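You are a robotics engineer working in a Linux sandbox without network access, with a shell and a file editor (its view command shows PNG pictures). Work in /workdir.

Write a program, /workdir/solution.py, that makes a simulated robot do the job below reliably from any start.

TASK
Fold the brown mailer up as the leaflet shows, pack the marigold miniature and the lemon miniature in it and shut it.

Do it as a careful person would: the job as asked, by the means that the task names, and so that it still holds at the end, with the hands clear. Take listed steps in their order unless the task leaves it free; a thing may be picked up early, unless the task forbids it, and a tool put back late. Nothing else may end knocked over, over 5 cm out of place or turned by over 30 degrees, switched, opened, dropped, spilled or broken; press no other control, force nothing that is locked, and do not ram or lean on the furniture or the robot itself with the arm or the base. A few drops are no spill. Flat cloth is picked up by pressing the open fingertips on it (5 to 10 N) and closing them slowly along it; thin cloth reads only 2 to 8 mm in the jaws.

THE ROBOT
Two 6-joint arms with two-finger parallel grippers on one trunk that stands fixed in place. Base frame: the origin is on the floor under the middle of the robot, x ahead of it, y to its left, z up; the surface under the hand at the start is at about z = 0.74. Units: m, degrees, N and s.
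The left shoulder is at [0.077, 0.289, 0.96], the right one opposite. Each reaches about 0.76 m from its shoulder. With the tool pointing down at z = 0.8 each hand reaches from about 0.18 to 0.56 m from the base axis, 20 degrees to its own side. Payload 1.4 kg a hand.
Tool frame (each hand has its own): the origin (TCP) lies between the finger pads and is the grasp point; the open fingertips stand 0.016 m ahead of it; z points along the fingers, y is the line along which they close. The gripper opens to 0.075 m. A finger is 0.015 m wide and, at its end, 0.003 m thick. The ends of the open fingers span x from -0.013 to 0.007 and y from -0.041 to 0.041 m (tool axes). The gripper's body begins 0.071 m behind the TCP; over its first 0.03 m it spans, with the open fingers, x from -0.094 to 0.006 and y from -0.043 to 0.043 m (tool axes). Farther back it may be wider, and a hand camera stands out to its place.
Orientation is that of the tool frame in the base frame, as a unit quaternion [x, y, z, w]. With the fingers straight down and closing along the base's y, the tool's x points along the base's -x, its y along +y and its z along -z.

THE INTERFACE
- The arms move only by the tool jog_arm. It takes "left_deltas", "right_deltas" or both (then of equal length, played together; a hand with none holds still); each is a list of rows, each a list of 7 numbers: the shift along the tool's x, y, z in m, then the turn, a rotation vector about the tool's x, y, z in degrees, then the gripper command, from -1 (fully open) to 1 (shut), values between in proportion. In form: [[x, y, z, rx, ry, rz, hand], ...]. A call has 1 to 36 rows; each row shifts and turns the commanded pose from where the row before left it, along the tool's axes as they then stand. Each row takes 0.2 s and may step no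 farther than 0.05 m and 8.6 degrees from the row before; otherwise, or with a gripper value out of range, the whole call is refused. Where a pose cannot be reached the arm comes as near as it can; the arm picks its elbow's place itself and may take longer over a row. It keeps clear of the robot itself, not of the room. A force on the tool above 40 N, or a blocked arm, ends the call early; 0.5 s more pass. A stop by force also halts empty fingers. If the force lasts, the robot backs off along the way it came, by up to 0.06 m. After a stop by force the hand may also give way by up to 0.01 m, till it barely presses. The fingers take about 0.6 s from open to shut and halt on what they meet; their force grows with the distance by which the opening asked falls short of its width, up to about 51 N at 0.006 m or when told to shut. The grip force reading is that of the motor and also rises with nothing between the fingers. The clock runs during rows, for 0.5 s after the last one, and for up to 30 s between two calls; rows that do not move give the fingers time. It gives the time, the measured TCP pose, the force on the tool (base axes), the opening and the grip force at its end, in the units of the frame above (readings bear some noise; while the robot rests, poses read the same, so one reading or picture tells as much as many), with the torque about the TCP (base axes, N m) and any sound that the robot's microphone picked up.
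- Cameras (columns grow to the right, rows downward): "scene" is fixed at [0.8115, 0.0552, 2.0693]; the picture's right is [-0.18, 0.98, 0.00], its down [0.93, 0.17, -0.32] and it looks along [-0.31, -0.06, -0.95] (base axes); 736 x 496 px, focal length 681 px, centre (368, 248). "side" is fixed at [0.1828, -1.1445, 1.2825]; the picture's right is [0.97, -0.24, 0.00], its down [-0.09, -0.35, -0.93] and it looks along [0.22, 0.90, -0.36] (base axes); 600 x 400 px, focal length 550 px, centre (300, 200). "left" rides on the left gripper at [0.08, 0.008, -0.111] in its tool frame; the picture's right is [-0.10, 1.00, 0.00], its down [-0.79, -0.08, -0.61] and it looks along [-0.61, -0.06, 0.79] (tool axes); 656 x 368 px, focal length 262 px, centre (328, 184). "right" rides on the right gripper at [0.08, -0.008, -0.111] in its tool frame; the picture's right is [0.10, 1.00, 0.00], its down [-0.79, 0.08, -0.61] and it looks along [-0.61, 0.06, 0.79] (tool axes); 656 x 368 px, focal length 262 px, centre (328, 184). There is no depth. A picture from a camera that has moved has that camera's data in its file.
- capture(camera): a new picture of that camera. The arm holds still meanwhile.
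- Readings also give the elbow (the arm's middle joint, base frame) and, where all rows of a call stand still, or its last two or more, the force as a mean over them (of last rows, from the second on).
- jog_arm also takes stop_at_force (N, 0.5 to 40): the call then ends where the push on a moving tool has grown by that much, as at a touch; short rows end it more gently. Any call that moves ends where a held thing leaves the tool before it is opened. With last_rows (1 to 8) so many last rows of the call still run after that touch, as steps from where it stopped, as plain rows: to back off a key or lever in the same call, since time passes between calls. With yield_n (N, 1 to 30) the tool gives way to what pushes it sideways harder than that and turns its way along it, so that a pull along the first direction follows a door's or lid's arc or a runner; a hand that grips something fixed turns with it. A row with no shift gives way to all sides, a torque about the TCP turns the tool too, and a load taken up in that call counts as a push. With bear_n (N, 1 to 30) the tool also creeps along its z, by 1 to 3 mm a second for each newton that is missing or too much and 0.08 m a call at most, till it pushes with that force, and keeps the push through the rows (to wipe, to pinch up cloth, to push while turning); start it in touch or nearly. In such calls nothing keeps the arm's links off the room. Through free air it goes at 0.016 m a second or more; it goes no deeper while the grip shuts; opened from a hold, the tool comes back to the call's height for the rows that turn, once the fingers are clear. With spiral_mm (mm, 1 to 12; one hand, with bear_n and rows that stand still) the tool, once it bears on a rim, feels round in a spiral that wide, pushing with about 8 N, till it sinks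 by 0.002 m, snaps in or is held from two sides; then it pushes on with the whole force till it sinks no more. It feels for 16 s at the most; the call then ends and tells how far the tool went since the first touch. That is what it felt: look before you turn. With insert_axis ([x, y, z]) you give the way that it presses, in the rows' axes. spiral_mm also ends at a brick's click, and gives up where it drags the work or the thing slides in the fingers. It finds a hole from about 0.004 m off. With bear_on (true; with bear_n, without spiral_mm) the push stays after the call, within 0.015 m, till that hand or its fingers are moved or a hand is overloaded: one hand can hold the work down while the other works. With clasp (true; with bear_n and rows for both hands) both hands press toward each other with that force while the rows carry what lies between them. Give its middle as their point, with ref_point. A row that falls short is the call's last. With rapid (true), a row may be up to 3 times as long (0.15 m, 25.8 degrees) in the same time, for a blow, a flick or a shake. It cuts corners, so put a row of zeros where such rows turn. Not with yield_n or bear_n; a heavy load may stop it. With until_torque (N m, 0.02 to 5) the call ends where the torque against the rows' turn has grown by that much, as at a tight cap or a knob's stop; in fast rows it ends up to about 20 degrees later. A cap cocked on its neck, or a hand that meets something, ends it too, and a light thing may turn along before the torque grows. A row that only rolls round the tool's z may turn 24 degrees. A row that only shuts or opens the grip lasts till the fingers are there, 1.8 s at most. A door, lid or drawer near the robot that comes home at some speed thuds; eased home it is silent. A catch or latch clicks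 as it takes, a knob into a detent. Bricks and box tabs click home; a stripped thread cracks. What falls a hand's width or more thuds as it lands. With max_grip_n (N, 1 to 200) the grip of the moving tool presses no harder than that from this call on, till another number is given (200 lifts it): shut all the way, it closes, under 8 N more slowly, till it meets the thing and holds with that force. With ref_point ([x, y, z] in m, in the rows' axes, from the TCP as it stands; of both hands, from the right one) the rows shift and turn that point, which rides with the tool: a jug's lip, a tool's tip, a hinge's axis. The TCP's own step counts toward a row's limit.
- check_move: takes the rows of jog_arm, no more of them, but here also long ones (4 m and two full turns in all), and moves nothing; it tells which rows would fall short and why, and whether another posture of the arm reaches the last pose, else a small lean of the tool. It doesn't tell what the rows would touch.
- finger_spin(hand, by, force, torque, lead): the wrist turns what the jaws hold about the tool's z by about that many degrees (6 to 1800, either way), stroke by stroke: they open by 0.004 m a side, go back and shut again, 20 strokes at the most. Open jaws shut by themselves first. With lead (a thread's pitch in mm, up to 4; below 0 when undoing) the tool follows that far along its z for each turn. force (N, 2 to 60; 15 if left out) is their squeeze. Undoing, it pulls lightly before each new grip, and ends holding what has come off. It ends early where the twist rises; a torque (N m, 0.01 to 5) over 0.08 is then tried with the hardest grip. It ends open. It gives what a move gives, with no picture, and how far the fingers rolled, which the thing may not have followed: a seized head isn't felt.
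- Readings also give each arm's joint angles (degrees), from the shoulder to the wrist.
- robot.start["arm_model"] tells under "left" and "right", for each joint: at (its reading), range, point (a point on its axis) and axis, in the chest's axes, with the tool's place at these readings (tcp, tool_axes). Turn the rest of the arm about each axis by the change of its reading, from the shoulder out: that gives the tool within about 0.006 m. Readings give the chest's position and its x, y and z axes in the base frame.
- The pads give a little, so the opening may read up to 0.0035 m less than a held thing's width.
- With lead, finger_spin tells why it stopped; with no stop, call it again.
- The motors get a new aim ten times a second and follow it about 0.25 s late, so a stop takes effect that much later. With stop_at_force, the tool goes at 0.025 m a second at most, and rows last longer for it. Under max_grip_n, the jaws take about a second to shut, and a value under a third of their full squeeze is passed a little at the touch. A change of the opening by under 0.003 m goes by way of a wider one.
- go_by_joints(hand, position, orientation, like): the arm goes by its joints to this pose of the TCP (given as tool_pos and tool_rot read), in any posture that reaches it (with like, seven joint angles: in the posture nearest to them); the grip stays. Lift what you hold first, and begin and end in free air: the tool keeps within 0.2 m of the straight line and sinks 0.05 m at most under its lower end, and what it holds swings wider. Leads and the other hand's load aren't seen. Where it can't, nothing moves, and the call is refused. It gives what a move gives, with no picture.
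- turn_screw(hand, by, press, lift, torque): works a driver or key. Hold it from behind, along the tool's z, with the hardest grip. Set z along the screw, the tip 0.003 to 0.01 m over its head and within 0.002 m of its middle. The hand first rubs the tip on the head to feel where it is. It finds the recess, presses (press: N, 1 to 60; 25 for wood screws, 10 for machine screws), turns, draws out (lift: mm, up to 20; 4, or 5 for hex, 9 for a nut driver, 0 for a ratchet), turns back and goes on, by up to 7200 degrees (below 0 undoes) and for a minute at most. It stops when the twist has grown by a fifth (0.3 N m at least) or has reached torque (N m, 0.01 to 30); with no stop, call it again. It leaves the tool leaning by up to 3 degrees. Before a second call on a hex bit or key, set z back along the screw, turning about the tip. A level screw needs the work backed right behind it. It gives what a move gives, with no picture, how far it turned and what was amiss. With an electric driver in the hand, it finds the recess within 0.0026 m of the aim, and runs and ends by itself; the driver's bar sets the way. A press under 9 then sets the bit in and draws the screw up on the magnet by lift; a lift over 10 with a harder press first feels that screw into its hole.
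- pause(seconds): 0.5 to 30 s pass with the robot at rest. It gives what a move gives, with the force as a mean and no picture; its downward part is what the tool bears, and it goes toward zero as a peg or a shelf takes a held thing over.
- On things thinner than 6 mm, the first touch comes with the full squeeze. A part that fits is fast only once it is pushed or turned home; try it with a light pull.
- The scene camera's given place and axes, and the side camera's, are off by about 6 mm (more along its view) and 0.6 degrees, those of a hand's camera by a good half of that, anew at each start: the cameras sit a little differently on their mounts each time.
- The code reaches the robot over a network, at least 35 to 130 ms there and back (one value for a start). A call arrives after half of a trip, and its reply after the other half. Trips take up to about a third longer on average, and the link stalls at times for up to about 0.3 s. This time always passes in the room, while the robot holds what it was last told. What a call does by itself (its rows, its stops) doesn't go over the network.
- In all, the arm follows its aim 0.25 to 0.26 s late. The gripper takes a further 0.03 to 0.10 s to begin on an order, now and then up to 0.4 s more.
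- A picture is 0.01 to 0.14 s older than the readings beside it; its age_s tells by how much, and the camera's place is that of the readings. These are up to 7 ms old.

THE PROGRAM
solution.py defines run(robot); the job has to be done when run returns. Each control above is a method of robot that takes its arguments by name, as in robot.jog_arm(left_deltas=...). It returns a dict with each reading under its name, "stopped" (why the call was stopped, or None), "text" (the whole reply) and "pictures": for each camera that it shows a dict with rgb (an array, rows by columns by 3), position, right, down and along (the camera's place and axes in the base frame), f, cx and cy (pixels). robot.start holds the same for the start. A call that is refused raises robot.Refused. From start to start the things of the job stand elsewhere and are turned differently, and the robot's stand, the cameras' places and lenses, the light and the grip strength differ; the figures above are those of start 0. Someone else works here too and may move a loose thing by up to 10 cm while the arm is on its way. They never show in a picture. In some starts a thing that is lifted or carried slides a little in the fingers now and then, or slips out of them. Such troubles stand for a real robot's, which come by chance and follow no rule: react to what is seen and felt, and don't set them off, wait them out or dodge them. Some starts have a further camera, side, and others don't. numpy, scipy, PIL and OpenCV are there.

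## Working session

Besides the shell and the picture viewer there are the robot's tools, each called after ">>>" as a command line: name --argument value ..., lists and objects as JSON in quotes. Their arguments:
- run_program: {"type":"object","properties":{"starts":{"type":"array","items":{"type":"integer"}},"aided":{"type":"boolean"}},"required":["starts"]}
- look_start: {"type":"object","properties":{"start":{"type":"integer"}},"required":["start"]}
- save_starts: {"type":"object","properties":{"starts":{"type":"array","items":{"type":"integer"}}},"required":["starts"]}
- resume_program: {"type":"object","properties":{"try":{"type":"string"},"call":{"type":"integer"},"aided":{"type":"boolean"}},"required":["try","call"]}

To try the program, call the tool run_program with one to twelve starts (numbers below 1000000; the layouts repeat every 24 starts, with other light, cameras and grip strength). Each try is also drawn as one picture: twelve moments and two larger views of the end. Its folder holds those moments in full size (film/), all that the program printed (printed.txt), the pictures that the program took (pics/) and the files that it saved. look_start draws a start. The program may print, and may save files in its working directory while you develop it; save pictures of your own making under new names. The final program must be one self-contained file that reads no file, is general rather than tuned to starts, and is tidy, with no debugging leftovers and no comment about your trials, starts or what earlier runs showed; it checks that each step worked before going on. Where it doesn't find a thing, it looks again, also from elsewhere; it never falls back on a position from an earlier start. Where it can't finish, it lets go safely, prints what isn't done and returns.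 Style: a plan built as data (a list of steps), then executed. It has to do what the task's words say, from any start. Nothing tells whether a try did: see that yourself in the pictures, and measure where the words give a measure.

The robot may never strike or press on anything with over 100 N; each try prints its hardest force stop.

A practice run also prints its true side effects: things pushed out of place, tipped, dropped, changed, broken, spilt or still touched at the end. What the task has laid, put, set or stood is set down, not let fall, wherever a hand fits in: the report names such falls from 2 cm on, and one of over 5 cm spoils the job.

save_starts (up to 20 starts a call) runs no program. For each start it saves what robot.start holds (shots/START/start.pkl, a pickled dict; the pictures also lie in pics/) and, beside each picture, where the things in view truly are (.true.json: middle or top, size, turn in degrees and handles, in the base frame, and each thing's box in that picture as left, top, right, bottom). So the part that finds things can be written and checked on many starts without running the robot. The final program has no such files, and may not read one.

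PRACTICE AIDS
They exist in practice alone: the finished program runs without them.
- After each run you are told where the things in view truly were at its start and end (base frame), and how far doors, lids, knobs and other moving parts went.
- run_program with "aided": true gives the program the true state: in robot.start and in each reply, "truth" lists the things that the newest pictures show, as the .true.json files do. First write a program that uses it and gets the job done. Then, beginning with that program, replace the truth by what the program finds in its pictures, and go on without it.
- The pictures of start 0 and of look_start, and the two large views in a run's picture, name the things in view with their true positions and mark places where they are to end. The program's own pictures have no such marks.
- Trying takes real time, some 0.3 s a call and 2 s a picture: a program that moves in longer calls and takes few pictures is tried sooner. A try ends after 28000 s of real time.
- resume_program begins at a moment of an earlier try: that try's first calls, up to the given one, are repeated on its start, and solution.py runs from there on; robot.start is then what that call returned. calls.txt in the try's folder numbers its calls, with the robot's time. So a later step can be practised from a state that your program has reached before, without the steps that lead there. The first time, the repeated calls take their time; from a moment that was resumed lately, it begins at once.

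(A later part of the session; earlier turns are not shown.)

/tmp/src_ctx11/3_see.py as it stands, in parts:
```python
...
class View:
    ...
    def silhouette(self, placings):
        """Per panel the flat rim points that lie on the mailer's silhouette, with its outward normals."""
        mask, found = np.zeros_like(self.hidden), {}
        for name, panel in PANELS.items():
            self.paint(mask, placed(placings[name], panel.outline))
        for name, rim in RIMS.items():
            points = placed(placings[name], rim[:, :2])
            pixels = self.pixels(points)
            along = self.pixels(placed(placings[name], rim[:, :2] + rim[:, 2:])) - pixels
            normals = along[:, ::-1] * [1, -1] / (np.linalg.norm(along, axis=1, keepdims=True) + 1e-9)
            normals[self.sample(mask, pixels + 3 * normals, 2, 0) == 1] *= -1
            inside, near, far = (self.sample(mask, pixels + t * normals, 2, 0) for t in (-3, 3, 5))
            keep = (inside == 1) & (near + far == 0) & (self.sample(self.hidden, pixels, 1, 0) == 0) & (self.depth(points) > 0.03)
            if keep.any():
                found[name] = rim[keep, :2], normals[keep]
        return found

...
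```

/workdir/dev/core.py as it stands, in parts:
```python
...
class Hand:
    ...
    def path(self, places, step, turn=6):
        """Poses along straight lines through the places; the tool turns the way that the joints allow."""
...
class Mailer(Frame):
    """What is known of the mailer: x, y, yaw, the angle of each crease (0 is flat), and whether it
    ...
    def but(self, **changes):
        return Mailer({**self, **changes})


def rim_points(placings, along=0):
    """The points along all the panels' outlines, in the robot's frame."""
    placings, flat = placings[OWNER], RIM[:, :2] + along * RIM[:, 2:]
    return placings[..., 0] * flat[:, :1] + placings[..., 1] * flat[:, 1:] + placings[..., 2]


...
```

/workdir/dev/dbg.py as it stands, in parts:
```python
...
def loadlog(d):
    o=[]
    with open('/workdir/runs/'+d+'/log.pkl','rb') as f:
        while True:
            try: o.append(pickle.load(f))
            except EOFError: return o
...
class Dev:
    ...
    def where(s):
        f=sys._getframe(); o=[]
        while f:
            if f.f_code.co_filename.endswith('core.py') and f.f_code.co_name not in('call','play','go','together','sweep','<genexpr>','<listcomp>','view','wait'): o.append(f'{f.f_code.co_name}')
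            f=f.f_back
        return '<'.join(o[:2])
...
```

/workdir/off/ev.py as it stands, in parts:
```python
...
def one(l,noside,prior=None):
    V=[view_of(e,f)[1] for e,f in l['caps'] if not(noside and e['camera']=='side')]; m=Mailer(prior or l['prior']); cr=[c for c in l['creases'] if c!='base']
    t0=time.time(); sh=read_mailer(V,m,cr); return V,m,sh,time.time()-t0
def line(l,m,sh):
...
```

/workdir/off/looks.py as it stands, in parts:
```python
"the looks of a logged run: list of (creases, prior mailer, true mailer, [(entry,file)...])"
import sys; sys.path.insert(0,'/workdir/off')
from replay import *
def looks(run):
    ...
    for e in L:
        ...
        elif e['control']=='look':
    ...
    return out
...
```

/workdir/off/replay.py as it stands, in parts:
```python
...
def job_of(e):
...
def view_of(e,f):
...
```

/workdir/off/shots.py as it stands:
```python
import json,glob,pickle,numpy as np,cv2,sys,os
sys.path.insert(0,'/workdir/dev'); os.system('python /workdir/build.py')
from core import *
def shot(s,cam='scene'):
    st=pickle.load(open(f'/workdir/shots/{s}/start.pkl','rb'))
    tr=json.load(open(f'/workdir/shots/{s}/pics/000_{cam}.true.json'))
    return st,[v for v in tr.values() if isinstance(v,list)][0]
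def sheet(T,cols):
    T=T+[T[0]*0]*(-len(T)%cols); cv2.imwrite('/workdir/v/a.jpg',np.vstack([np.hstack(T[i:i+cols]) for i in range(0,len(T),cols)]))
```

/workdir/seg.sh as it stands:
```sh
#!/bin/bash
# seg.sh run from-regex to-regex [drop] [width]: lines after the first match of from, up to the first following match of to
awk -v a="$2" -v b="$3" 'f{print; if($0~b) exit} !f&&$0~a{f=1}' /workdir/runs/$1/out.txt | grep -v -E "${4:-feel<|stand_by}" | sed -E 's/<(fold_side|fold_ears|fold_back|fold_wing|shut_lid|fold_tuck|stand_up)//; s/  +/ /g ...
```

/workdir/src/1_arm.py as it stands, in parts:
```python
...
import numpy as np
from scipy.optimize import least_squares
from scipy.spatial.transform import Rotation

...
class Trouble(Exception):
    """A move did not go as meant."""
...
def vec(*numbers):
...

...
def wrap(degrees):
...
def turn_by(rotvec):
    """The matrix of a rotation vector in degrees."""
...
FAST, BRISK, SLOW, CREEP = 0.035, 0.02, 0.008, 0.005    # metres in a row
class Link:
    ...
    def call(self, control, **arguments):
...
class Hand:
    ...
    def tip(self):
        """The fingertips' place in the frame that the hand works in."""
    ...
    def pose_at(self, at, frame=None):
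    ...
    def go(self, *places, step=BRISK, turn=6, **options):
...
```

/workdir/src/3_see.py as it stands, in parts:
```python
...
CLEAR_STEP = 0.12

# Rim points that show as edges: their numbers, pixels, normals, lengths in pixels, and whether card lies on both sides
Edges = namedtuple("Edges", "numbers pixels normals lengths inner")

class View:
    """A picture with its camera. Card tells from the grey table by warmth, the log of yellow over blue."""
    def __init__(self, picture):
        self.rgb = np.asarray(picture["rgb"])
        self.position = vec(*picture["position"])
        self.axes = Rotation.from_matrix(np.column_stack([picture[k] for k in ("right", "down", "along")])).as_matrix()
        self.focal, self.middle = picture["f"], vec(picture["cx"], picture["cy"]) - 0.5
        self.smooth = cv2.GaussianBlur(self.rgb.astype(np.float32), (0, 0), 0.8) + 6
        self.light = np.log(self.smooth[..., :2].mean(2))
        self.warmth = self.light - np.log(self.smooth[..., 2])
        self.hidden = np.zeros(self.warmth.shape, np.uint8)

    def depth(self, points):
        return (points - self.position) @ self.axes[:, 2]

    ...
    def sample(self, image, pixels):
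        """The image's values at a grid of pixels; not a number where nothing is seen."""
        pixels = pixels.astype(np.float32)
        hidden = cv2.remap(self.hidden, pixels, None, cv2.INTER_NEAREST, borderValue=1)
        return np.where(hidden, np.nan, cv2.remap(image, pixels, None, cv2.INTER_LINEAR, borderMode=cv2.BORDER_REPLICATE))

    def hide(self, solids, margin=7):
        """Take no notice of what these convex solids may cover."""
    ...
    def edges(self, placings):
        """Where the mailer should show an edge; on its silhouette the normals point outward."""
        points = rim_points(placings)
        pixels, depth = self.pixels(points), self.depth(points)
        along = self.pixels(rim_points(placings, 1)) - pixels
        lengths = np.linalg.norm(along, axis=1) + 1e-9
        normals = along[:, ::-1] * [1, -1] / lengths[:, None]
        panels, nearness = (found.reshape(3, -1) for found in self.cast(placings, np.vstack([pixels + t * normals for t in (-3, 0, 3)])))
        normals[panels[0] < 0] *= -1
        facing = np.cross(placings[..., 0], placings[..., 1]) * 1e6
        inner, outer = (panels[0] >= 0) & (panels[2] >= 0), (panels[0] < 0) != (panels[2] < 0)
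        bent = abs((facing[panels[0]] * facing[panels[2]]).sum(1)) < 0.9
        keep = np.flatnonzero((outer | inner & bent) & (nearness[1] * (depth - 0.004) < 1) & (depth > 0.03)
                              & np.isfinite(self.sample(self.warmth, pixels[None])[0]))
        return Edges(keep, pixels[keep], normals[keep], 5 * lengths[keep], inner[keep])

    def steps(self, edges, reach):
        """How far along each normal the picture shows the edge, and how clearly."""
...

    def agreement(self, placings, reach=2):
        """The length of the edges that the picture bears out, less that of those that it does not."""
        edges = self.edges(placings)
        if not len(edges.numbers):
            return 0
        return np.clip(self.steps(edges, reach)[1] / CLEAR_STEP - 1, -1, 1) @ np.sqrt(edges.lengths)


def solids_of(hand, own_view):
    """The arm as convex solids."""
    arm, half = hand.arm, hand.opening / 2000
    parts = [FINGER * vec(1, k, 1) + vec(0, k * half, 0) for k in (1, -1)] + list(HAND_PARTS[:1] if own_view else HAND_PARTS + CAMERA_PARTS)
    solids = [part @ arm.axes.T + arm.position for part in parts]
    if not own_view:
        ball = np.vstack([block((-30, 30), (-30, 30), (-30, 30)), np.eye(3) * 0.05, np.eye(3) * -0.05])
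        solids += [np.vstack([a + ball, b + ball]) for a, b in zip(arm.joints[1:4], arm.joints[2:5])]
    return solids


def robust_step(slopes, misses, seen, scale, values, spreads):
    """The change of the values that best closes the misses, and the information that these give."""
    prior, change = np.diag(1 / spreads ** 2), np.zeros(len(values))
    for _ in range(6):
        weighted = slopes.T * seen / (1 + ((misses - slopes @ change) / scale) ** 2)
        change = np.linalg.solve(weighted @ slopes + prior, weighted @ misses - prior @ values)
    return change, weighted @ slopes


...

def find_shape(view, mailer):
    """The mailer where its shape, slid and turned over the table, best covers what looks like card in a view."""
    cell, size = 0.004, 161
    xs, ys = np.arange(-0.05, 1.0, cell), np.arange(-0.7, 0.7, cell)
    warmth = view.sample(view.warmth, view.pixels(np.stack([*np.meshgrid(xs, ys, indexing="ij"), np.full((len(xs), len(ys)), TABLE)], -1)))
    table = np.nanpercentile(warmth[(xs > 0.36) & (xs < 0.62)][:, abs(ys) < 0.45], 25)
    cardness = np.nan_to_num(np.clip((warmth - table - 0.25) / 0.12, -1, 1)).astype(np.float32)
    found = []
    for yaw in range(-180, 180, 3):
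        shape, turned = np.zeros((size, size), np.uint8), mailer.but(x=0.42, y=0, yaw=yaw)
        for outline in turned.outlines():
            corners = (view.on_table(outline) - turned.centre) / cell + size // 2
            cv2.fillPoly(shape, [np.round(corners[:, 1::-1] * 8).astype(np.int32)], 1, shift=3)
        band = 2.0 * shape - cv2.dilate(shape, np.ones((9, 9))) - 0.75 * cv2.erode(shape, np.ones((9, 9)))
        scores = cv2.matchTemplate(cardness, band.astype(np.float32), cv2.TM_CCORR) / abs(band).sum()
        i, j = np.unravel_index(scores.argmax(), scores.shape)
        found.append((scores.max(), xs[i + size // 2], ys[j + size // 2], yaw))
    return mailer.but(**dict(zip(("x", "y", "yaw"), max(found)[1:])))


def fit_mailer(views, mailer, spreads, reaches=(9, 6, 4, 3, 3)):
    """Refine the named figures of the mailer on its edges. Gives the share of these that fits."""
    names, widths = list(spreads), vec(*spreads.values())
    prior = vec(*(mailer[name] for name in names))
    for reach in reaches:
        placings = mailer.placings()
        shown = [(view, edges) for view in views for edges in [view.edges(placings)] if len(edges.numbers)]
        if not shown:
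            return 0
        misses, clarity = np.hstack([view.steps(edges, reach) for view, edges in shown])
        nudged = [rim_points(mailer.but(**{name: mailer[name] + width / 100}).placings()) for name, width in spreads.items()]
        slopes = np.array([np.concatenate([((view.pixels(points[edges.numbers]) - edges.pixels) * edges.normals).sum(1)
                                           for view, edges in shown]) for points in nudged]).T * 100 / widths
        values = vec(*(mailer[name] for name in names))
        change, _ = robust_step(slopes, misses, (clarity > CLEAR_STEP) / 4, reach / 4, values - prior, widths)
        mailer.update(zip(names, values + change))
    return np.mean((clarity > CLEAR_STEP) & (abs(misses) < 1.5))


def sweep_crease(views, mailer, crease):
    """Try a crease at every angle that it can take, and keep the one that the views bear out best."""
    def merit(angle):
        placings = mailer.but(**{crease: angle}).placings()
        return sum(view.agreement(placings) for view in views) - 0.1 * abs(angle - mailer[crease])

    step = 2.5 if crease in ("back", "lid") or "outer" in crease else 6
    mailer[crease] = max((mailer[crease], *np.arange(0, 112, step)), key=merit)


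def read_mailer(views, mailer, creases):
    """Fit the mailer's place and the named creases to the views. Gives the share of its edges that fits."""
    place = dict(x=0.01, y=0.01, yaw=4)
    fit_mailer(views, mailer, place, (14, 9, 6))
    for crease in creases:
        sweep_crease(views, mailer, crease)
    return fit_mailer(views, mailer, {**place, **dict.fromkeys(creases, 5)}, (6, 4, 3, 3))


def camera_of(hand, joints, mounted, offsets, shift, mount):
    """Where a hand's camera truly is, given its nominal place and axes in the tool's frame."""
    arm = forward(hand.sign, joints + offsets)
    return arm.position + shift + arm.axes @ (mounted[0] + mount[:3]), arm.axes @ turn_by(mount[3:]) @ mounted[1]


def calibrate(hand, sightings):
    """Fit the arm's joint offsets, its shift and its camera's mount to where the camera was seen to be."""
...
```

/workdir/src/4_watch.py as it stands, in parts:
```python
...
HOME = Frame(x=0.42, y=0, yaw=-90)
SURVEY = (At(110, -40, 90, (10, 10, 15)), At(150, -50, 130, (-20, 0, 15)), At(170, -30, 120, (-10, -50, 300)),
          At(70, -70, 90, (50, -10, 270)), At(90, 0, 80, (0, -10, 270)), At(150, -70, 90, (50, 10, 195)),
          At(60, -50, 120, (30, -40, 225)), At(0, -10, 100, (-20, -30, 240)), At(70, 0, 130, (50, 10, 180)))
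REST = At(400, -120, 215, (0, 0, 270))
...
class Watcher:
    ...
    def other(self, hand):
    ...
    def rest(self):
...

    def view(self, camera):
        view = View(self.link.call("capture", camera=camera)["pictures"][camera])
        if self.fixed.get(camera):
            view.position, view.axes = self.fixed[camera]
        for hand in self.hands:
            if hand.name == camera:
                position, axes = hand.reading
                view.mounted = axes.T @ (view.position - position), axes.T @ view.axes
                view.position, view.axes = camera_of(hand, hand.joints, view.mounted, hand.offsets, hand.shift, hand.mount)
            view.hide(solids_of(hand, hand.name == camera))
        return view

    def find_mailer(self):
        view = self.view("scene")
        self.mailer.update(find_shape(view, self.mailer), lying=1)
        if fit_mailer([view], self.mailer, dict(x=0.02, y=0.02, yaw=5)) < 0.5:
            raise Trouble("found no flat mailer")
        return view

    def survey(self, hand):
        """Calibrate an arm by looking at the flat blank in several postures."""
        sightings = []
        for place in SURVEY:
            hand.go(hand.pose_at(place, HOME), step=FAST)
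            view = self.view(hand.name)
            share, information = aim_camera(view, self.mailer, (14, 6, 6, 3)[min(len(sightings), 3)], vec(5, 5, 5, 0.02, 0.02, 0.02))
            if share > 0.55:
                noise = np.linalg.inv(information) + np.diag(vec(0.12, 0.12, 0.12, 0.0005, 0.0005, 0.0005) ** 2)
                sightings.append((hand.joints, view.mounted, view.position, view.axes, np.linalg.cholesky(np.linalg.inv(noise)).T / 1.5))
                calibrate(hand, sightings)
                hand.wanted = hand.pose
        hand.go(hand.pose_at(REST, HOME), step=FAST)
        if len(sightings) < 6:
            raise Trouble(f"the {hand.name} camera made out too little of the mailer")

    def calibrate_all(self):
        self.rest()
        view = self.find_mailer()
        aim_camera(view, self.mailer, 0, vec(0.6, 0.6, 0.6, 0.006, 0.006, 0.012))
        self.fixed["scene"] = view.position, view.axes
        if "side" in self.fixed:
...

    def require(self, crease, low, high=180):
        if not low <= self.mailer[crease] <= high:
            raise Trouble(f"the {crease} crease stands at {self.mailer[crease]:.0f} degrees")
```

View /workdir/v/a.jpg

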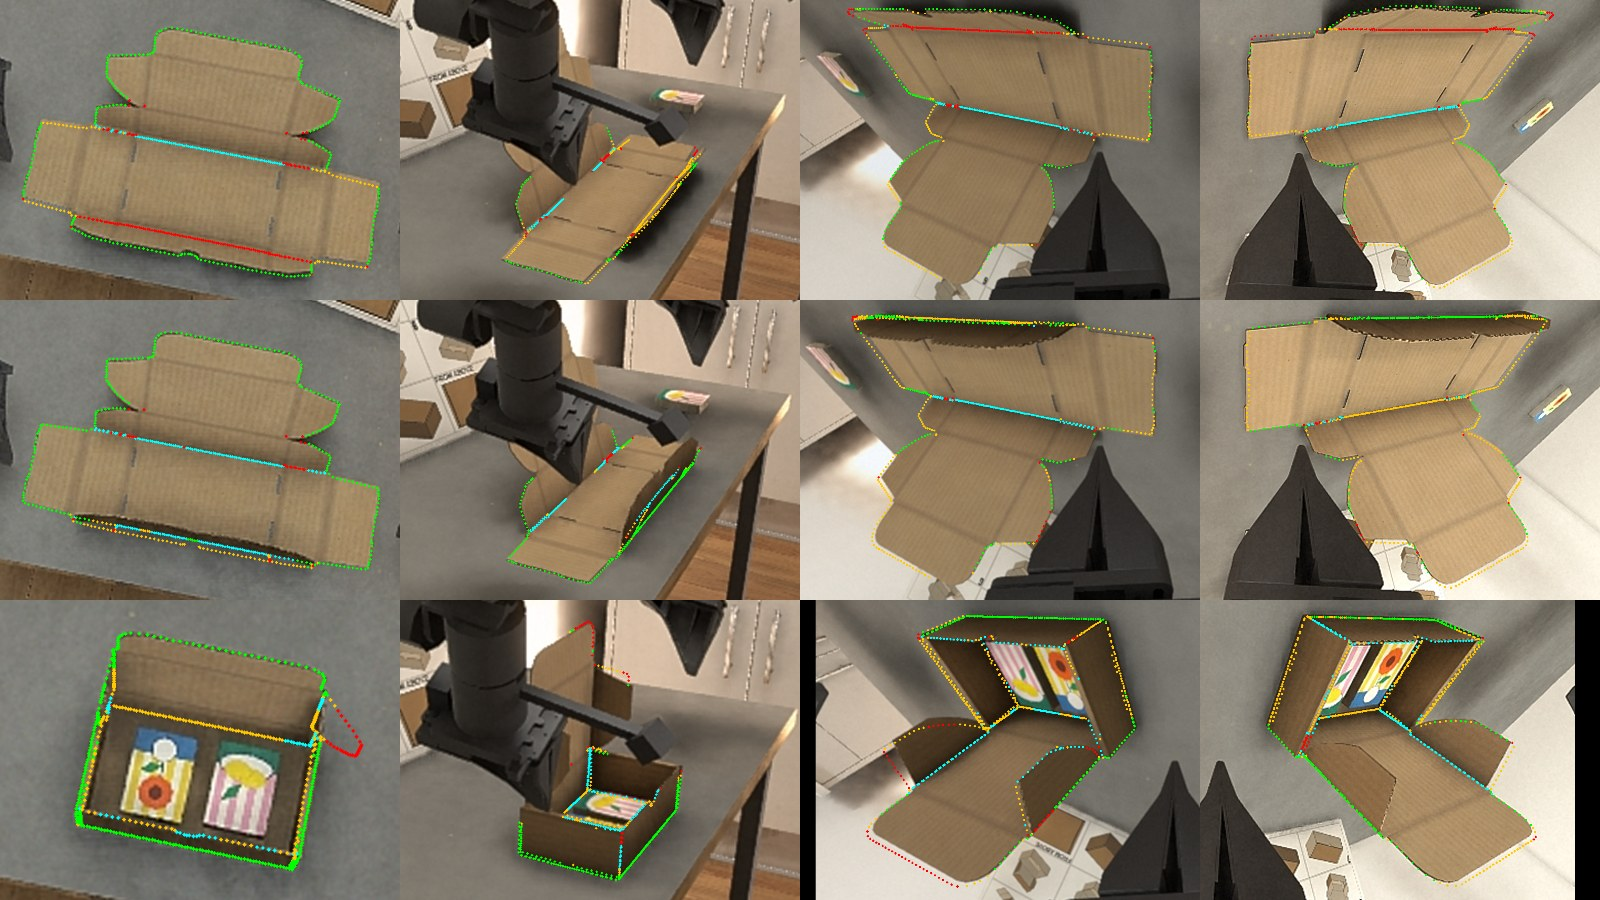

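```bash
cd /workdir; python - <<'E'
p='src/3_see.py'; s=open(p).read()
s=s.replace('''        self.position = vec(*picture["position"])
        self.axes = Rotation.from_matrix(np.column_stack([picture[k] for k in ("right", "down", "along")])).as_matrix()
''','''        axes = Rotation.from_matrix(np.column_stack([picture[k] for k in ("right", "down", "along")])).as_matrix()
        self.place(vec(*picture["position"]), axes, 0.03, 0.0003)
''')
s=s.replace('''    def depth(self, points):''','''    def place(self, position, axes, degrees, metres):
        """Take the camera to be there, give or take so much."""
        self.nominal, self.spreads = (position, axes), np.concatenate([np.ones(3) * degrees, np.ones(3) * metres])
        self.correct(np.zeros(6))

    def correct(self, error):
        self.error, self.position, self.axes = error, self.nominal[0] + error[3:], self.nominal[1] @ turn_by(error[:3])

    def depth(self, points):''')
s=s.replace('''        pixels = pixels.astype(np.float32)
        hidden =''','''        if not pixels.size:
            return np.zeros(pixels.shape[:-1])
        pixels = pixels.astype(np.float32)
        hidden =''')
s=s.replace("their numbers, pixels, normals, lengths in pixels, and whether card lies on both sides","their numbers, pixels, normals, weights, and whether card lies on both sides")
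s=s.replace('"numbers pixels normals lengths inner"','"numbers pixels normals weights inner"')
s=s.replace('''        lengths = np.linalg.norm(along, axis=1) + 1e-9
        normals = along[:, ::-1] * [1, -1] / lengths[:, None]
''','''        normals = along[:, ::-1] * [1, -1] / (np.linalg.norm(along, axis=1, keepdims=True) + 1e-9)
''')
s=s.replace('''        return Edges(keep, pixels[keep], normals[keep], 5 * lengths[keep], inner[keep])''','''        crowd = cKDTree(pixels[keep]).query_ball_point(pixels[keep], 4, return_length=True)
        return Edges(keep, pixels[keep], normals[keep], 1 / crowd, inner[keep])''')
a=s.index('    def agreement('); b=s.index('def solids_of')
s=s[:a]+'''    def agreement(self, placings):
        """How much of the expected edges the picture bears out, less what it does not; inner edges may be faint."""
        edges = self.edges(placings)
        return np.clip(self.steps(edges, 2)[1] / (CLEAR_STEP / 2) - 2, np.where(edges.inner, -0.2, -2), 1) @ edges.weights

    def slopes(self, edges, points, nudged):
        """How the edges move along their normals as the mailer is nudged, and then as the camera is."""
        moved, error = [self.pixels(other[edges.numbers]) for other in nudged], self.error
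        for nudge in np.diag(self.spreads / 100):
            self.correct(error + nudge)
            moved.append(self.pixels(points[edges.numbers]))
        self.correct(error)
        return ((np.array(moved) - edges.pixels) * edges.normals).sum(2).T


'''+s[b:]
a=s.index('def robust_step'); b=s.index('def find_shape')
s=s[:a]+'''def fit_mailer(views, mailer, spreads, reaches):
    """Refine the named figures of the mailer, and the cameras, on its edges. Gives the share of these that
    fits and the information gained."""
    names, n = list(spreads), len(spreads)
    prior = np.concatenate([[mailer[name] for name in names], np.zeros(6 * len(views))])
    widths = np.concatenate([list(spreads.values()), *(view.spreads for view in views)])
    for reach in reaches:
        placings = mailer.placings()
        nudged = [rim_points(mailer.but(**{name: mailer[name] + spreads[name] / 100}).placings()) for name in names]
        shown = [view.edges(placings) for view in views]
        weights, inner = np.hstack([(edges.weights, edges.inner) for edges in shown])
        if len(weights) < 40:
            return 0, None
        misses, clarity = np.hstack([view.steps(edges, reach) for view, edges in zip(views, shown)])
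        blocks = [view.slopes(edges, rim_points(placings), nudged) for view, edges in zip(views, shown)]
        slopes = 100 / widths * np.hstack([np.vstack([rows[:, :n] for rows in blocks]), block_diag(*(rows[:, n:] for rows in blocks))])
        values = np.concatenate([[mailer[name] for name in names], *(view.error for view in views)])
        seen, change = clarity > CLEAR_STEP, np.zeros(len(values))
        for _ in range(6):
            weighted = slopes.T * seen * weights / (1 + (4 * (misses - slopes @ change) / reach) ** 2) / (1 + inner)
            change = np.linalg.solve(weighted @ slopes + np.diag(widths ** -2), weighted @ misses - (values - prior) / widths ** 2)
        mailer.update(zip(names, values + change))
        for view, error in zip(views, (values + change)[n:].reshape(-1, 6)):
            view.correct(error)
    return np.average(seen & (abs(misses) < 1.5), weights=weights * (1 - inner) + 1e-9), weighted @ slopes


def aim_camera(view, mailer, search):
    """Correct a view's camera, by up to so many degrees, till the mailer's outline fits."""
    edges = view.edges(mailer.placings())
    points = rim_points(mailer.placings())[edges.numbers]

    def contrast(error):
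        view.correct(error)
        inside, outside = view.sample(view.warmth, view.pixels(points) + np.multiply.outer((-6, 6), edges.normals))
        return np.clip(np.nan_to_num(inside - outside), -0.3, 0.3).sum()

    swings = np.arange(-search, search + 0.1, 1.25)
    view.correct(max((vec(a, b, c, 0, 0, 0) for a in swings for b in swings for c in swings[::3] / 2), key=contrast))
    return fit_mailer([view], mailer, {}, (14, 10, 7, 5, 4, 3, 3))


'''+s[b:]
a=s.index('def fit_mailer(views, mailer, spreads, reaches=('); b=s.index('def camera_of')
s=s[:a]+'''def sweep_crease(views, mailer, crease):
    """Try a crease at every angle that it can take, and keep the one that the views bear out best."""
    def merit(angle):
        placings = mailer.but(**{crease: angle}).placings()
        return sum(view.agreement(placings) for view in views) - 0.05 * abs(angle - mailer[crease])

    step = 2.5 if crease in ("back", "lid") or "outer" in crease else 6
    mailer[crease] = max((mailer[crease], *np.arange(0, 112, step)), key=merit)


def read_mailer(views, guess, creases):
    """From a guess, fit the mailer's place and the named creases to the views. Gives the share of its outline
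    that fits, and the mailer."""
    mailer, place = guess.but(), dict(x=0.02, y=0.02, yaw=6)
    for view in views:
        view.correct(np.zeros(6))
    fit_mailer(views, mailer, place, (14, 9, 6))
    for crease in creases:
        sweep_crease(views, mailer, crease)
    return fit_mailer(views, mailer, {**place, **dict.fromkeys(creases, 5)}, (6, 4, 3, 3))[0], mailer


'''+s[b:]
s=s.replace("def find_shape(view, mailer):","def find_shape(view, mailer, turn=180):").replace("for yaw in range(-180, 180, 3):","for yaw in wrap(mailer[\"yaw\"] + np.arange(-turn, turn, 3)):")
open(p,'w').write(s)
p='src/1_arm.py'; s=open(p).read()
s=s.replace('from scipy.optimize import least_squares\n','from scipy.linalg import block_diag\nfrom scipy.optimize import least_squares\nfrom scipy.spatial import cKDTree\n'); open(p,'w').write(s)
p='src/4_watch.py'; s=open(p).read()
a=s.index('    def view(self'); b=s.index('    def require(')
s=s[:a]+'''    def view(self, camera):
        view = View(self.link.call("capture", camera=camera)["pictures"][camera])
        if self.fixed.get(camera):
            view.place(*self.fixed[camera], 0.03, 0.0003)
        for hand in self.hands:
            if hand.name == camera:
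                position, axes = hand.reading
                view.mounted = axes.T @ (view.position - position), axes.T @ view.axes
                view.place(*camera_of(hand, hand.joints, view.mounted, hand.offsets, hand.shift, hand.mount), 0.2, 0.001)
            view.hide(solids_of(hand, hand.name == camera))
        return view

    def find_mailer(self):
        view = self.view("scene")
        share, found = read_mailer([view], find_shape(view, self.mailer), ())
        if share < 0.5:
            raise Trouble("found no flat mailer")
        self.mailer.update(found, lying=1)
        return view

    def survey(self, hand):
        """Calibrate an arm by looking at the flat blank in several postures."""
        sightings = []
        for place in SURVEY:
            hand.go(hand.pose_at(place, HOME), step=FAST)
            view = self.view(hand.name)
            view.place(*view.nominal, 5, 0.02)
            share, information = aim_camera(view, self.mailer, (14, 6, 6, 3)[min(len(sightings), 3)])
            if share > 0.55:
                noise = np.linalg.inv(information + 1e-6 * np.eye(6)) + np.diag(vec(0.12, 0.12, 0.12, 0.0005, 0.0005, 0.0005) ** 2)
                sightings.append((hand.joints, view.mounted, view.position, view.axes, np.linalg.cholesky(np.linalg.inv(noise)).T / 1.5))
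                calibrate(hand, sightings)
                hand.wanted = hand.pose
        hand.go(hand.pose_at(REST, HOME), step=FAST)
        if len(sightings) < 6:
            raise Trouble(f"the {hand.name} camera made out too little of the mailer")

    def calibrate_all(self):
        self.rest()
        view = self.find_mailer()
        view.place(*view.nominal, 0.6, vec(0.006, 0.006, 0.012))
        fit_mailer([view], self.mailer, {}, (5, 4, 3, 3))
        self.fixed["scene"] = view.position, view.axes
        if "side" in self.fixed:
            view = self.view("side")
            view.place(*view.nominal, 0.8, vec(0.02, 0.02, 0.008))
            aim_camera(view, self.mailer, 2.5)
            self.fixed["side"] = view.position, view.axes
        for hand in self.hands:
            self.survey(hand)

    def views(self):
        """Pictures from the fixed cameras and from the hands that are well above the table."""
        return [self.view(camera) for camera in (*self.fixed, *(hand.name for hand in self.hands if hand.tip[2] > 50))]

    def look(self, *creases):
        """Measure the mailer's place and the named creases; where it does not fit as expected, search for it."""
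        self.share = self.read(self.views(), creases)

    def read(self, views, creases):
        share, found = read_mailer(views, self.mailer, creases)
        for turn in (30, 180):
            if share < (0.7 if turn == 30 else 0.45):
                share, found = max((share, found), read_mailer(views, find_shape(views[0], self.mailer, turn), creases), key=lambda fit: fit[0])
        self.mailer.update(found)
        return share

'''+s[b:]
open(p,'w').write(s)
p='off/ev.py'; s=open(p).read()
s=s.replace("t0=time.time(); sh=read_mailer(V,m,cr); return V,m,sh,time.time()-t0","j=job_of(l['caps'][0][0]); j.mailer.update(m); t0=time.time(); sh=j.read(V,cr); return V,j.mailer,sh,time.time()-t0").replace("sh<0.5","sh<0.6"); open(p,'w').write(s)
E
python build.py; (python off/ev.py 0 073_start16 > /tmp/e0.txt &  python off/ev.py 1 073_start16 > /tmp/e1.txt; wait); cat /tmp/e0.txt /tmp/e1.txt
```

```text
start16 1 lay_sideways<fold_back sh0.05 d(49.9 61.9 3.4) 
start16 6 face_mailer<stand_up   sh0.85 d(0.5 1.6 0.0) F=53-5
start16 7 fold_front<attempt     sh0.88 d(0.3 0.0 0.2) F=53-3
start16 13 fold_side<attempt      sh0.97 d(0.7 0.1 0.1) lt=-13+13
start16 15 look<fold_side         sh0.90 d(0.4 1.5 -0.1) lt=7-9 li=0+10
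start16 17 face_mailer<fold_side  sh0.94 d(0.6 1.6 -0.2) lt=88-8 li=92-47
start16 23 attempt                sh0.89 d(0.4 0.6 0.2) lfe=90+11 lt=88+8
start16 37 face_mailer<shut_lid   sh0.47 d(1.6 1.5 0.4) B=89-69 L=82-79 T=97-39
073_start16 n 40 time 43 share med 0.90
start16 1 lay_sideways<fold_back sh0.05 d(-31.5 57.7 32.1) 
start16 6 face_mailer<stand_up   sh0.87 d(0.7 1.9 0.0) F=53-5
start16 7 fold_front<attempt     sh0.90 d(0.5 0.7 0.1) F=53-3
start16 13 fold_side<attempt      sh0.97 d(1.1 0.3 0.2) lt=-13+13
start16 15 look<fold_side         sh0.92 d(0.5 1.8 -0.1) lt=7-9 li=0+10
start16 17 face_mailer<fold_side  sh0.95 d(0.5 1.8 -0.2) lt=88-8 li=92-47
start16 25 face_mailer<pack       sh0.91 d(1.0 2.5 0.7) 
start16 37 face_mailer<shut_lid   sh0.46 d(1.7 1.5 0.4) B=89-70 L=82-79 T=97-39
073_start16 n 40 time 33 share med 0.91
```

```bash
cd /workdir; cat > /tmp/a.py <<'E'
import sys,time; sys.path.insert(0,'/workdir/off')
from ev import *
l=looks('073_start16')[1]; V=[view_of(e,f)[1] for e,f in l['caps']]; m=Mailer(l['prior'])
for turn in (30,180):
    t=time.time(); f=find_shape(V[0],m,turn); print(f['x'],f['y'],f['yaw'],time.time()-t,[l['true'][k] for k in('x','y','yaw')]); s,g=read_mailer(V,f,()); print(s,g['x'],g['y'],g['yaw'])
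E
python /tmp/a.py; grep -n "def find_shape" -A18 dev/core.py
```

```text
0.3700000000000004 0.05200000000000071 31.602180160949302 0.0720376968383789 [np.float64(0.40266587200874193), np.float64(-0.0003012620759267927), np.float64(2.6021801609493025)]
0.04840775640126673 0.36956992226081276 0.055275812915845886 33.73981812606673
0.3700000000000004 0.05200000000000071 31.602180160949302 0.4308185577392578 [np.float64(0.40266587200874193), np.float64(-0.0003012620759267927), np.float64(2.6021801609493025)]
0.04840775640126673 0.36956992226081276 0.055275812915845886 33.73981812606673
627:def find_shape(view, mailer, turn=180):
628-    """The mailer where its shape, slid and turned over the table, best covers what looks like card in a view."""
629-    cell, size = 0.004, 161
630-    xs, ys = np.arange(-0.05, 1.0, cell), np.arange(-0.7, 0.7, cell)
631-    warmth = view.sample(view.warmth, view.pixels(np.stack([*np.meshgrid(xs, ys, indexing="ij"), np.full((len(xs), len(ys)), TABLE)], -1)))
632-    table = np.nanpercentile(warmth[(xs > 0.36) & (xs < 0.62)][:, abs(ys) < 0.45], 25)
633-    cardness = np.nan_to_num(np.clip((warmth - table - 0.25) / 0.12, -1, 1)).astype(np.float32)
634-    found = []
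635-    for yaw in wrap(mailer["yaw"] + np.arange(-turn, turn, 3)):
636-        shape, turned = np.zeros((size, size), np.uint8), mailer.but(x=0.42, y=0, yaw=yaw)
637-        for outline in turned.outlines():
638-            corners = (view.on_table(outline) - turned.centre) / cell + size // 2
639-            cv2.fillPoly(shape, [np.round(corners[:, 1::-1] * 8).astype(np.int32)], 1, shift=3)
640-        band = 2.0 * shape - cv2.dilate(shape, np.ones((9, 9))) - 0.75 * cv2.erode(shape, np.ones((9, 9)))
641-        scores = cv2.matchTemplate(cardness, band.astype(np.float32), cv2.TM_CCORR) / abs(band).sum()
642-        i, j = np.unravel_index(scores.argmax(), scores.shape)
643-        found.append((scores.max(), xs[i + size // 2], ys[j + size // 2], yaw))
644-    return mailer.but(**dict(zip(("x", "y", "yaw"), max(found)[1:])))
645-
```

```bash
cd /workdir; cat > /tmp/a.py <<'E'
import sys,time; sys.path.insert(0,'/workdir/off')
from ev import *
ims=[]
for run,i in (('073_start16',1),('073_start0',0),('073_start3',1),('073_start9',1),('073_start10',0),('073_start15',8)):
    l=looks(run)[i]; view=view_of(*l['caps'][0])[1]; cell=0.004
    xs, ys = np.arange(-0.05, 1.0, cell), np.arange(-0.7, 0.7, cell); g=view.pixels(np.stack([*np.meshgrid(xs, ys, indexing="ij"), np.full((len(xs), len(ys)), TABLE)], -1))
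    warmth = view.sample(view.warmth,g); table = np.nanpercentile(warmth[(xs > 0.36) & (xs < 0.62)][:, abs(ys) < 0.45], 25)
    c=np.array([view.pixels(Mailer(l['true']).centre)]); print(run,table,view.sample(view.warmth,c[None]))
    cardness = np.nan_to_num(np.clip((warmth - table - 0.25) / 0.12, -1, 1))
    ims.append(np.vstack([cv2.remap(view.rgb[...,::-1].copy(),g.astype('f4'),None,1),np.dstack([(cardness*127+128).astype('u1')]*3)]))
cv2.imwrite('/workdir/v/a.jpg',np.vstack([np.hstack(ims[:3]),np.hstack(ims[3:])]))
E
python /tmp/a.py
```

```text
073_start16 0.053191185 [[0.368]]
073_start0 -0.037439875 [[0.278]]
073_start3 0.114055924 [[0.455]]
073_start9 0.05763056 [[0.378]]
073_start10 0.074431166 [[0.391]]
073_start15 0.12725073 [[0.46]]
```

View /workdir/v/a.jpg

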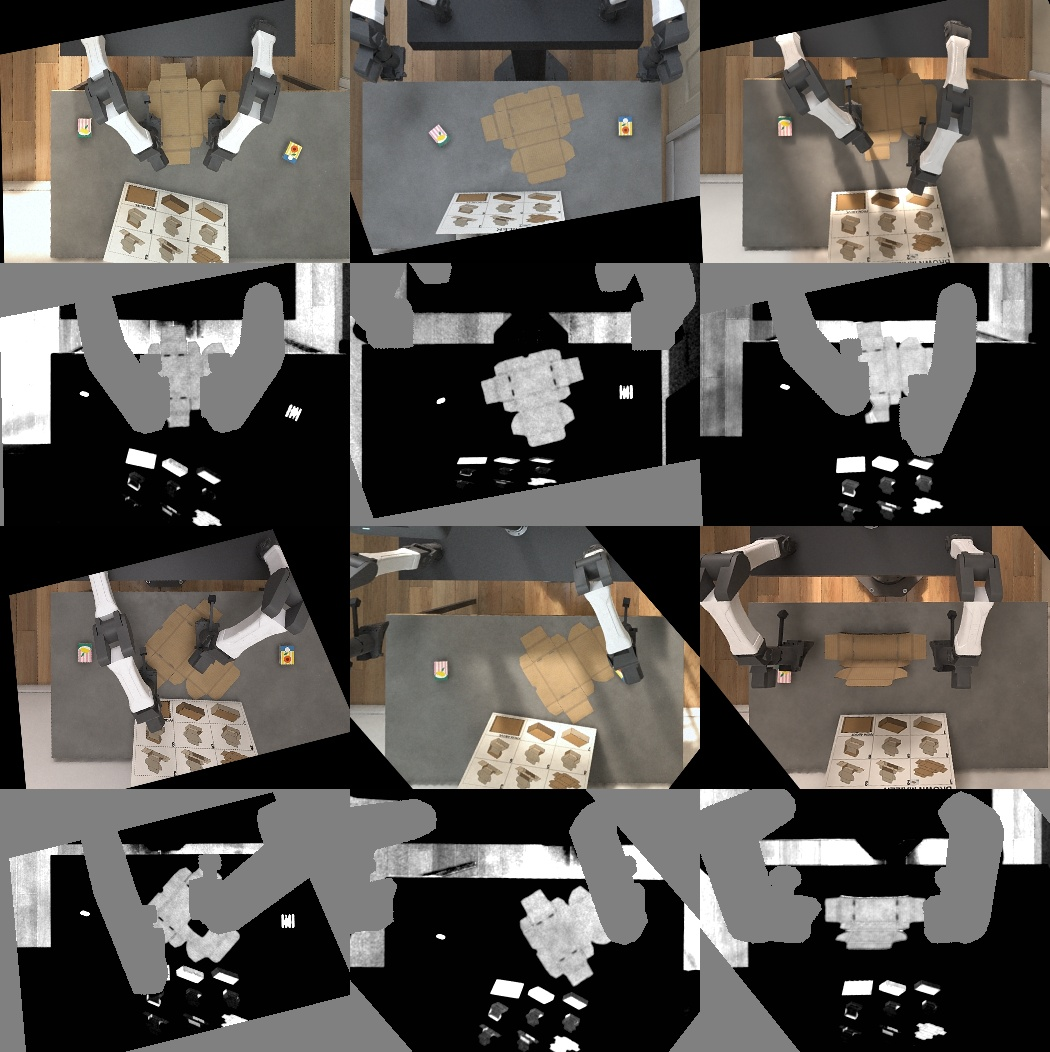

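```bash
cd /workdir; grep -v "survey\|feel<" runs/073_start10/out.txt | cut -c1-170 | head -30; for s in 1 2 7 15; do echo "## $s"; grep -B2 -E "cannot reach|out of reach" runs/073_start$s/out.txt | cut -c1-150 | head -14; done
```

```text
[1 2s] rest<calibrate_all:  box(545 130 33 t0) l(-298 401 213.8) F(-5 2 2) r(301 -399 214.2) F(-1 -0 2)
gauge [-2.5 -4.3 -1. ] -0.9 
 left [-0.1  0.2  0.1 -2.1 -0.2  1.3] [-6.6 -2.1  3.8] [ 0.5  1.3 -0.9] [-0.3 -0.  -0. ] 
 right [-0.5  0.1 -0.3 -1.5 -0.5  2.3] [-9.8 -1.4  1. ] [-6.   2.   7.1] [ 0.  -0.3 -0. ]
== [41] 0 calibrate_all  (0.543 0.126 32)  m(131 241 8 y99 t0) l(-252 -378 8 y59 t0) real 145s
[43 78s] rest<search:  l(58 364 217.2) F(-1 -0 0) r(-485 -317 214.1) F(-0 -0 -2)
Trouble in trying to move the marigold miniature out of the way: the marigold miniature is nowhere to be seen
[48 81s] let_go<attempt:  l(59 364 257.9) F(5 2 -3)
[49 83s] let_go<attempt:  r(-487 -316 257.6) F(-3 4 -3)
[50 84s] rest<let_go:  l(66 361 216.2) F(-7 -1 1) r(-488 -312 220.1) F(4 -5 1)
[56 86s] rest<search:  l(62 360 214.9) F(-6 -0 1) r(-486 -315 219.0) F(3 -5 2)
Trouble in trying to move the marigold miniature out of the way: the marigold miniature is nowhere to be seen
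[61 89s] let_go<attempt:  l(60 359 254.2) F(5 -0 -3)
[62 90s] let_go<attempt:  r(-485 -315 257.9) F(-4 4 -4)
[63 92s] rest<let_go:  l(59 363 217.2) F(-0 -0 2) r(-486 -315 214.8) F(-0 0 2)
[69 93s] rest<search:  l(55 362 215.6) F(2 -2 0) r(-483 -318 213.6) F(1 1 2)
Trouble in trying to move the marigold miniature out of the way: the marigold miniature is nowhere to be seen
== [73] 1 set_aside marigold (0.543 0.126 32)  m(130 236 8 y98 t0) l(-262 -376 8 y58 t0) real 207s
GAVE UP
[74 97s] let_go:  l(56 362 250.4) F(4 1 -2)
[75 98s] let_go:  r(-483 -320 252.3) F(-3 4 -3)
[76 99s] rest<let_go:  l(62 356 214.2) F(-4 -1 1) r(-487 -318 216.2) F(1 -0 2)
== [76] let_go (0.543 0.126 32)  m(130 236 8 y98 t0) l(-262 -376 8 y58 t0) real 213s
== [80] look (0.543 0.126 32)  m(130 236 8 y98 t0) l(-262 -376 8 y58 t0) real 219s
## 1
[180 289s] feel<hold_down:  box(1 2 0 t0) l(41 -4 5.4) F(5 -7 11)
[181 291s] hold_down<hold_inside:  box(1 2 0 t0) l(43 -7 2.6) F(-3 3 13)
Trouble in trying to fold the right ears in: the right hand cannot reach that far
[185 294s] let_go<attempt:  box(-14 -17 0 t0) l(77 -72 99.8) F(0 0 -4)
[186 297s] let_go<attempt:  box(-14 -17 0 t0) r(243 -70 233.9) F(-2 1 -3)
   >> ['left hand out of reach, approached as far as the arm can: row 11 (row 11: joint 4 at its end (1 is at the shoulder); short by 0.007 m and 1.0 
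[187 300s] rest<let_go:  box(-14 -17 0 t0) l(403 -99 239.2) F(-1 -5 -3) r(388 -169 212.0) F(2 4 1)
Trouble in trying to fold the right ears in: a pose was out of reach
--
[378 615s] let_go<attempt: ro=46 rt=11 box(1 -31 -3 t25) r(90 -49 149.3) F(0 0 -4) o40.4
[379 617s] rest<let_go: ro=-4 rt=-2 ri=-7 box(436 -214 112 t101) l(387 -101 216.0) F(-2 -5 -2) r(414 -150 209.7) F(-1 -5 -2) o1.1
Trouble in trying to roll and lock the right wall: the left hand cannot reach that far
--
[386 622s] let_go<attempt:  box(-258 25 -177 t124) r(62 54 247.0) F(-5 5 -2) o21.0
## 2
[211 372s] feel<hold_down:  r(41 -7 5.1) F(2 -3 8)
[212 374s] hold_down<hold_inside:  r(42 -10 2.2) F(-1 2 12)
Trouble in trying to fold the left ears in: the left hand cannot reach that far
--
[333 579s] feel<hold_down: rt=17 l(42 -5 5.4) F(4 -4 9)
[334 582s] hold_down<hold_inside: rt=9 l(43 -7 1.9) F(-0 1 16)
Trouble in trying to roll and lock the right wall: the right hand cannot reach that far
[338 585s] let_go<attempt: ro=0 rt=-0 box(-14 -20 2 t0) l(79 -75 97.1) F(1 1 -4)
[339 588s] let_go<attempt:  box(-14 -20 2 t0) r(230 -81 235.3) F(-1 -1 -2)
   >> ['left hand out of reach, approached as far as the arm can: row 11 (row 11: joint 4 at its end (1 is at the shoulder); short by 0.012 m and 1.0 
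[340 591s] rest<let_go: L=8 box(-14 -20 2 t0) l(418 -101 240.6) F(-2 -6 -3) r(374 -179 214.8) F(-0 -1 -0)
Trouble in trying to roll and lock the right wall: a pose was out of reach
--
[353 606s] feel<hold_down:  box(41 83 6 t0) l(3 19 37.5) F(7 -11 37)
## 7
[183 289s] feel<hold_down:  l(40 -8 5.0) F(2 -2 10)
[184 292s] hold_down<hold_inside:  l(41 -13 1.2) F(-3 5 11)
Trouble in trying to fold the right ears in: the right hand cannot reach that far
--
[240 389s] feel<hold_down:  r(42 -7 4.6) F(1 -2 5)
[241 392s] hold_down<hold_inside:  r(43 -10 1.2) F(1 -1 18)
Trouble in trying to fold the left ears in: the left hand cannot reach that far
--
[364 591s] feel<hold_down:  l(42 -6 5.1) F(2 -3 7)
[365 594s] hold_down<hold_inside:  l(43 -10 1.8) F(-4 5 9)
Trouble in trying to roll and lock the right wall: the right hand cannot reach that far
## 15
[170 290s] feel<hold_down:  l(42 -6 5.0) F(2 -2 8)
[171 293s] hold_down<hold_inside:  l(43 -10 1.8) F(-1 1 16)
Trouble in trying to fold the right ears in: the right hand cannot reach that far
--
[226 392s] feel<hold_down:  r(41 -6 5.5) F(1 -2 10)
[227 395s] hold_down<hold_inside:  r(43 -8 2.6) F(2 -0 17)
Trouble in trying to fold the left ears in: the left hand cannot reach that far
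[231 398s] let_go<attempt:  l(226 -81 234.2) F(-0 1 -3)
[232 401s] let_go<attempt:  box(12 -14 0 t0) r(79 -73 98.9) F(-0 1 -3)
   >> ['right hand out of reach, approached as far as the arm can: row 11 (row 11: joint 4 at its end (1 is at the shoulder); short by 0.014 m and 2.0
[233 404s] rest<let_go:  box(12 -14 0 t0) l(365 -186 212.5) F(2 2 1) r(416 -65 233.1) F(-1 -6 -3)
Trouble in trying to fold the left ears in: a pose was out of reach
--
[244 415s] feel<hold_down:  r(40 -6 5.7) F(1 -2 8)
```

```bash
cd /workdir; cat > /tmp/a.py <<'E'
import sys; sys.path.insert(0,'/workdir/off')
from replay import *
for s in (0,1,2,3,5,7,9,10,15,16):
    L=dbg.loadlog(f'073_start{s}'); last={}
    for e in L:
        cur={k:vec(*v[:2]) for k,v in e['things'].items()}; 
        if e['true']['back']<3: cur['box']=vec(e['true']['x'],e['true']['y'])
        for k,p in cur.items():
            if k in last and np.linalg.norm(p-last[k])>0.012 and e['control']!='cal' and not any(w in e['where'] for w in('drag','pack<','set_aside<')): print(s,e['n'],e['where'],k,last[k],p)
        last.update(cur)
E
python /tmp/a.py; ./seg.sh 073_start9 "9 fold_side" "GAVE|10 pack" "stand_by" 150 | head -40;
```

```text
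0 42 locate<search lemon [ 0.482 -0.346] [ 0.495 -0.341]
1 42 locate<search marigold [0.434 0.288] [0.445 0.294]
3 42 locate<search marigold [0.438 0.36 ] [0.445 0.339]
3 42 locate<search lemon [ 0.501 -0.237] [ 0.508 -0.258]
5 42 locate<search marigold [0.582 0.341] [0.59  0.355]
5 42 locate<search lemon [ 0.504 -0.31 ] [ 0.517 -0.296]
7 42 locate<search marigold [0.473 0.331] [0.463 0.323]
7 42 locate<search lemon [ 0.493 -0.232] [ 0.478 -0.24 ]
9 521 slide<reach_for marigold [0.411 0.039] [ 0.392 -0.047]
9 522 slide<reach_for marigold [ 0.392 -0.047] [ 0.374 -0.047]
9 526 slide<reach_for marigold [ 0.374 -0.047] [0.295 0.054]
9 527 slide<reach_for marigold [0.295 0.054] [0.327 0.063]
16 369 locate<reach_for marigold [0.552 0.464] [0.54  0.462]
16 370 pick<pack marigold [0.54  0.462] [0.492 0.454]
[483 785s] rest<search: l(401 -101 218.8) F(-2 -4 -3) r(401 -108 217.7) F(-1 -3 -2)
[485 788s] reach_for<pick: l(436 42 61.3) F(-2 0 3) o74.9
[487 789s] pick<pack: l(2 -1 29.0) F(-2 -0 4) o74.9
[488 790s] feel<pick: l(3 1 16.9) F(0 1 3) o74.9
[489 791s] feel<pick: l(-0 -2 6.7) F(1 -1 5) o74.9
[490 792s] feel<pick: l(-1 -1 2.0) F(-1 -2 2) o74.9
[491 793s] feel<pick: l(-0 -1 0.3) F(1 -1 3) o74.9
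[492 794s] feel<pick: l(-1 -0 -0.6) F(-3 -9 9) o74.9
[493 794s] pick<pack: l(-0 -1 0.2) F(-0 -0 -4) o74.9
[494 797s] grip<pick: l(-1 -2 0.3) F(1 2 -0) o51.4
[495 798s] pick<pack: l(0 1 22.1) F(-0 2 -5) o51.4
[496 801s] pack<attempt: l(191 -24 27.8) F(2 -3 -0) o51.4
[500 804s] pack<attempt: l(33 -6 75.9) F(4 -4 1) o51.4
[501 806s] feel<set_down: l(39 -7 18.1) F(-0 -0 2) o51.4
[502 807s] feel<set_down: l(34 -3 12.8) F(5 -4 2) o51.4
[503 808s] feel<set_down: l(35 -4 7.7) F(2 -2 3) o51.4
[504 808s] feel<set_down: l(34 -3 6.7) F(1 0 3) o51.4
[505 809s] feel<set_down: l(34 -3 5.2) F(4 -3 7) o51.4
[506 810s] set_down<pack: l(33 -2 6.0) F(2 -2 -0) o51.4
[507 812s] grip<set_down: box(-4 -2 0 t0) l(34 -2 6.4) F(1 -1 -1) o64.3
[508 814s] set_down<pack: box(-4 -2 0 t0) l(34 -14 80.2) F(0 1 -4) o64.3
[509 815s] packed<pack: box(-4 -2 0 t0) l(7 -47 96.8) F(6 -4 -1) o74.9
[511 818s] packed<pack: box(-4 -2 0 t0) l(171 -49 102.2) F(-3 4 -1) o64.1
Trouble in trying to pack the marigold miniature: the marigold miniature is not in the tray
[512 820s] grip<let_go: box(-4 -2 0 t0) l(171 -46 103.6) F(-3 2 -0) o74.9
[513 822s] let_go<attempt: box(-4 -2 0 t0) l(170 -92 220.6) F(1 2 -3) o74.9
[514 824s] let_go<attempt: box(-4 -2 0 t0) r(401 -113 257.2) F(-1 -6 -3)
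[515 826s] rest<let_go: box(-4 -2 0 t0) l(400 -104 215.3) F(-0 -4 -2) r(398 -112 212.2) F(2 4 2)
[521 830s] slide<reach_for: box(88 -35 -2 t37) l(33 7 31.9) F(0 -1 2)
[522 835s] slide<reach_for: lw=-1 box(88 -52 -3 t0) l(114 16 11.0) F(-5 7 -4)
[523 837s] slide<reach_for: box(88 -52 -3 t0) l(115 17 60.0) F(-1 1 -3)
[524 840s] rest<reach_for: box(88 -52 -3 t0) l(395 -105 211.4) F(-1 0 -3) r(401 -110 212.1) F(1 2 0)
[526 844s] slide<reach_for: L=8 box(3 -178 16 t86) r(49 -42 26.2) F(1 -1 2)
[527 849s] slide<reach_for: box(3 -178 16 t91) r(128 -13 10.2) F(-3 8 -3)
[528 851s] slide<reach_for: box(3 -178 16 t91) r(129 -9 58.1) F(-0 1 -4)
[529 853s] rest<reach_for: box(3 -178 16 t91) l(395 -107 213.3) F(-0 1 -0) r(402 -100 214.7) F(-0 0 -3)
[531 855s] rest<search: box(3 -178 16 t91) l(395 -107 213.3) F(1 1 -1) r(403 -103 216.5) F(-0 3 -0)
Trouble in trying to pack the marigold miniature: the marigold miniature is nowhere to be seen
[536 859s] let_go<attempt: box(3 -178 16 t91) l(398 -108 283.0) F(-2 -3 -4)
[537 860s] let_go<attempt: box(3 -178 16 t91) r(404 -103 257.0) F(-3 -5 -3)
```

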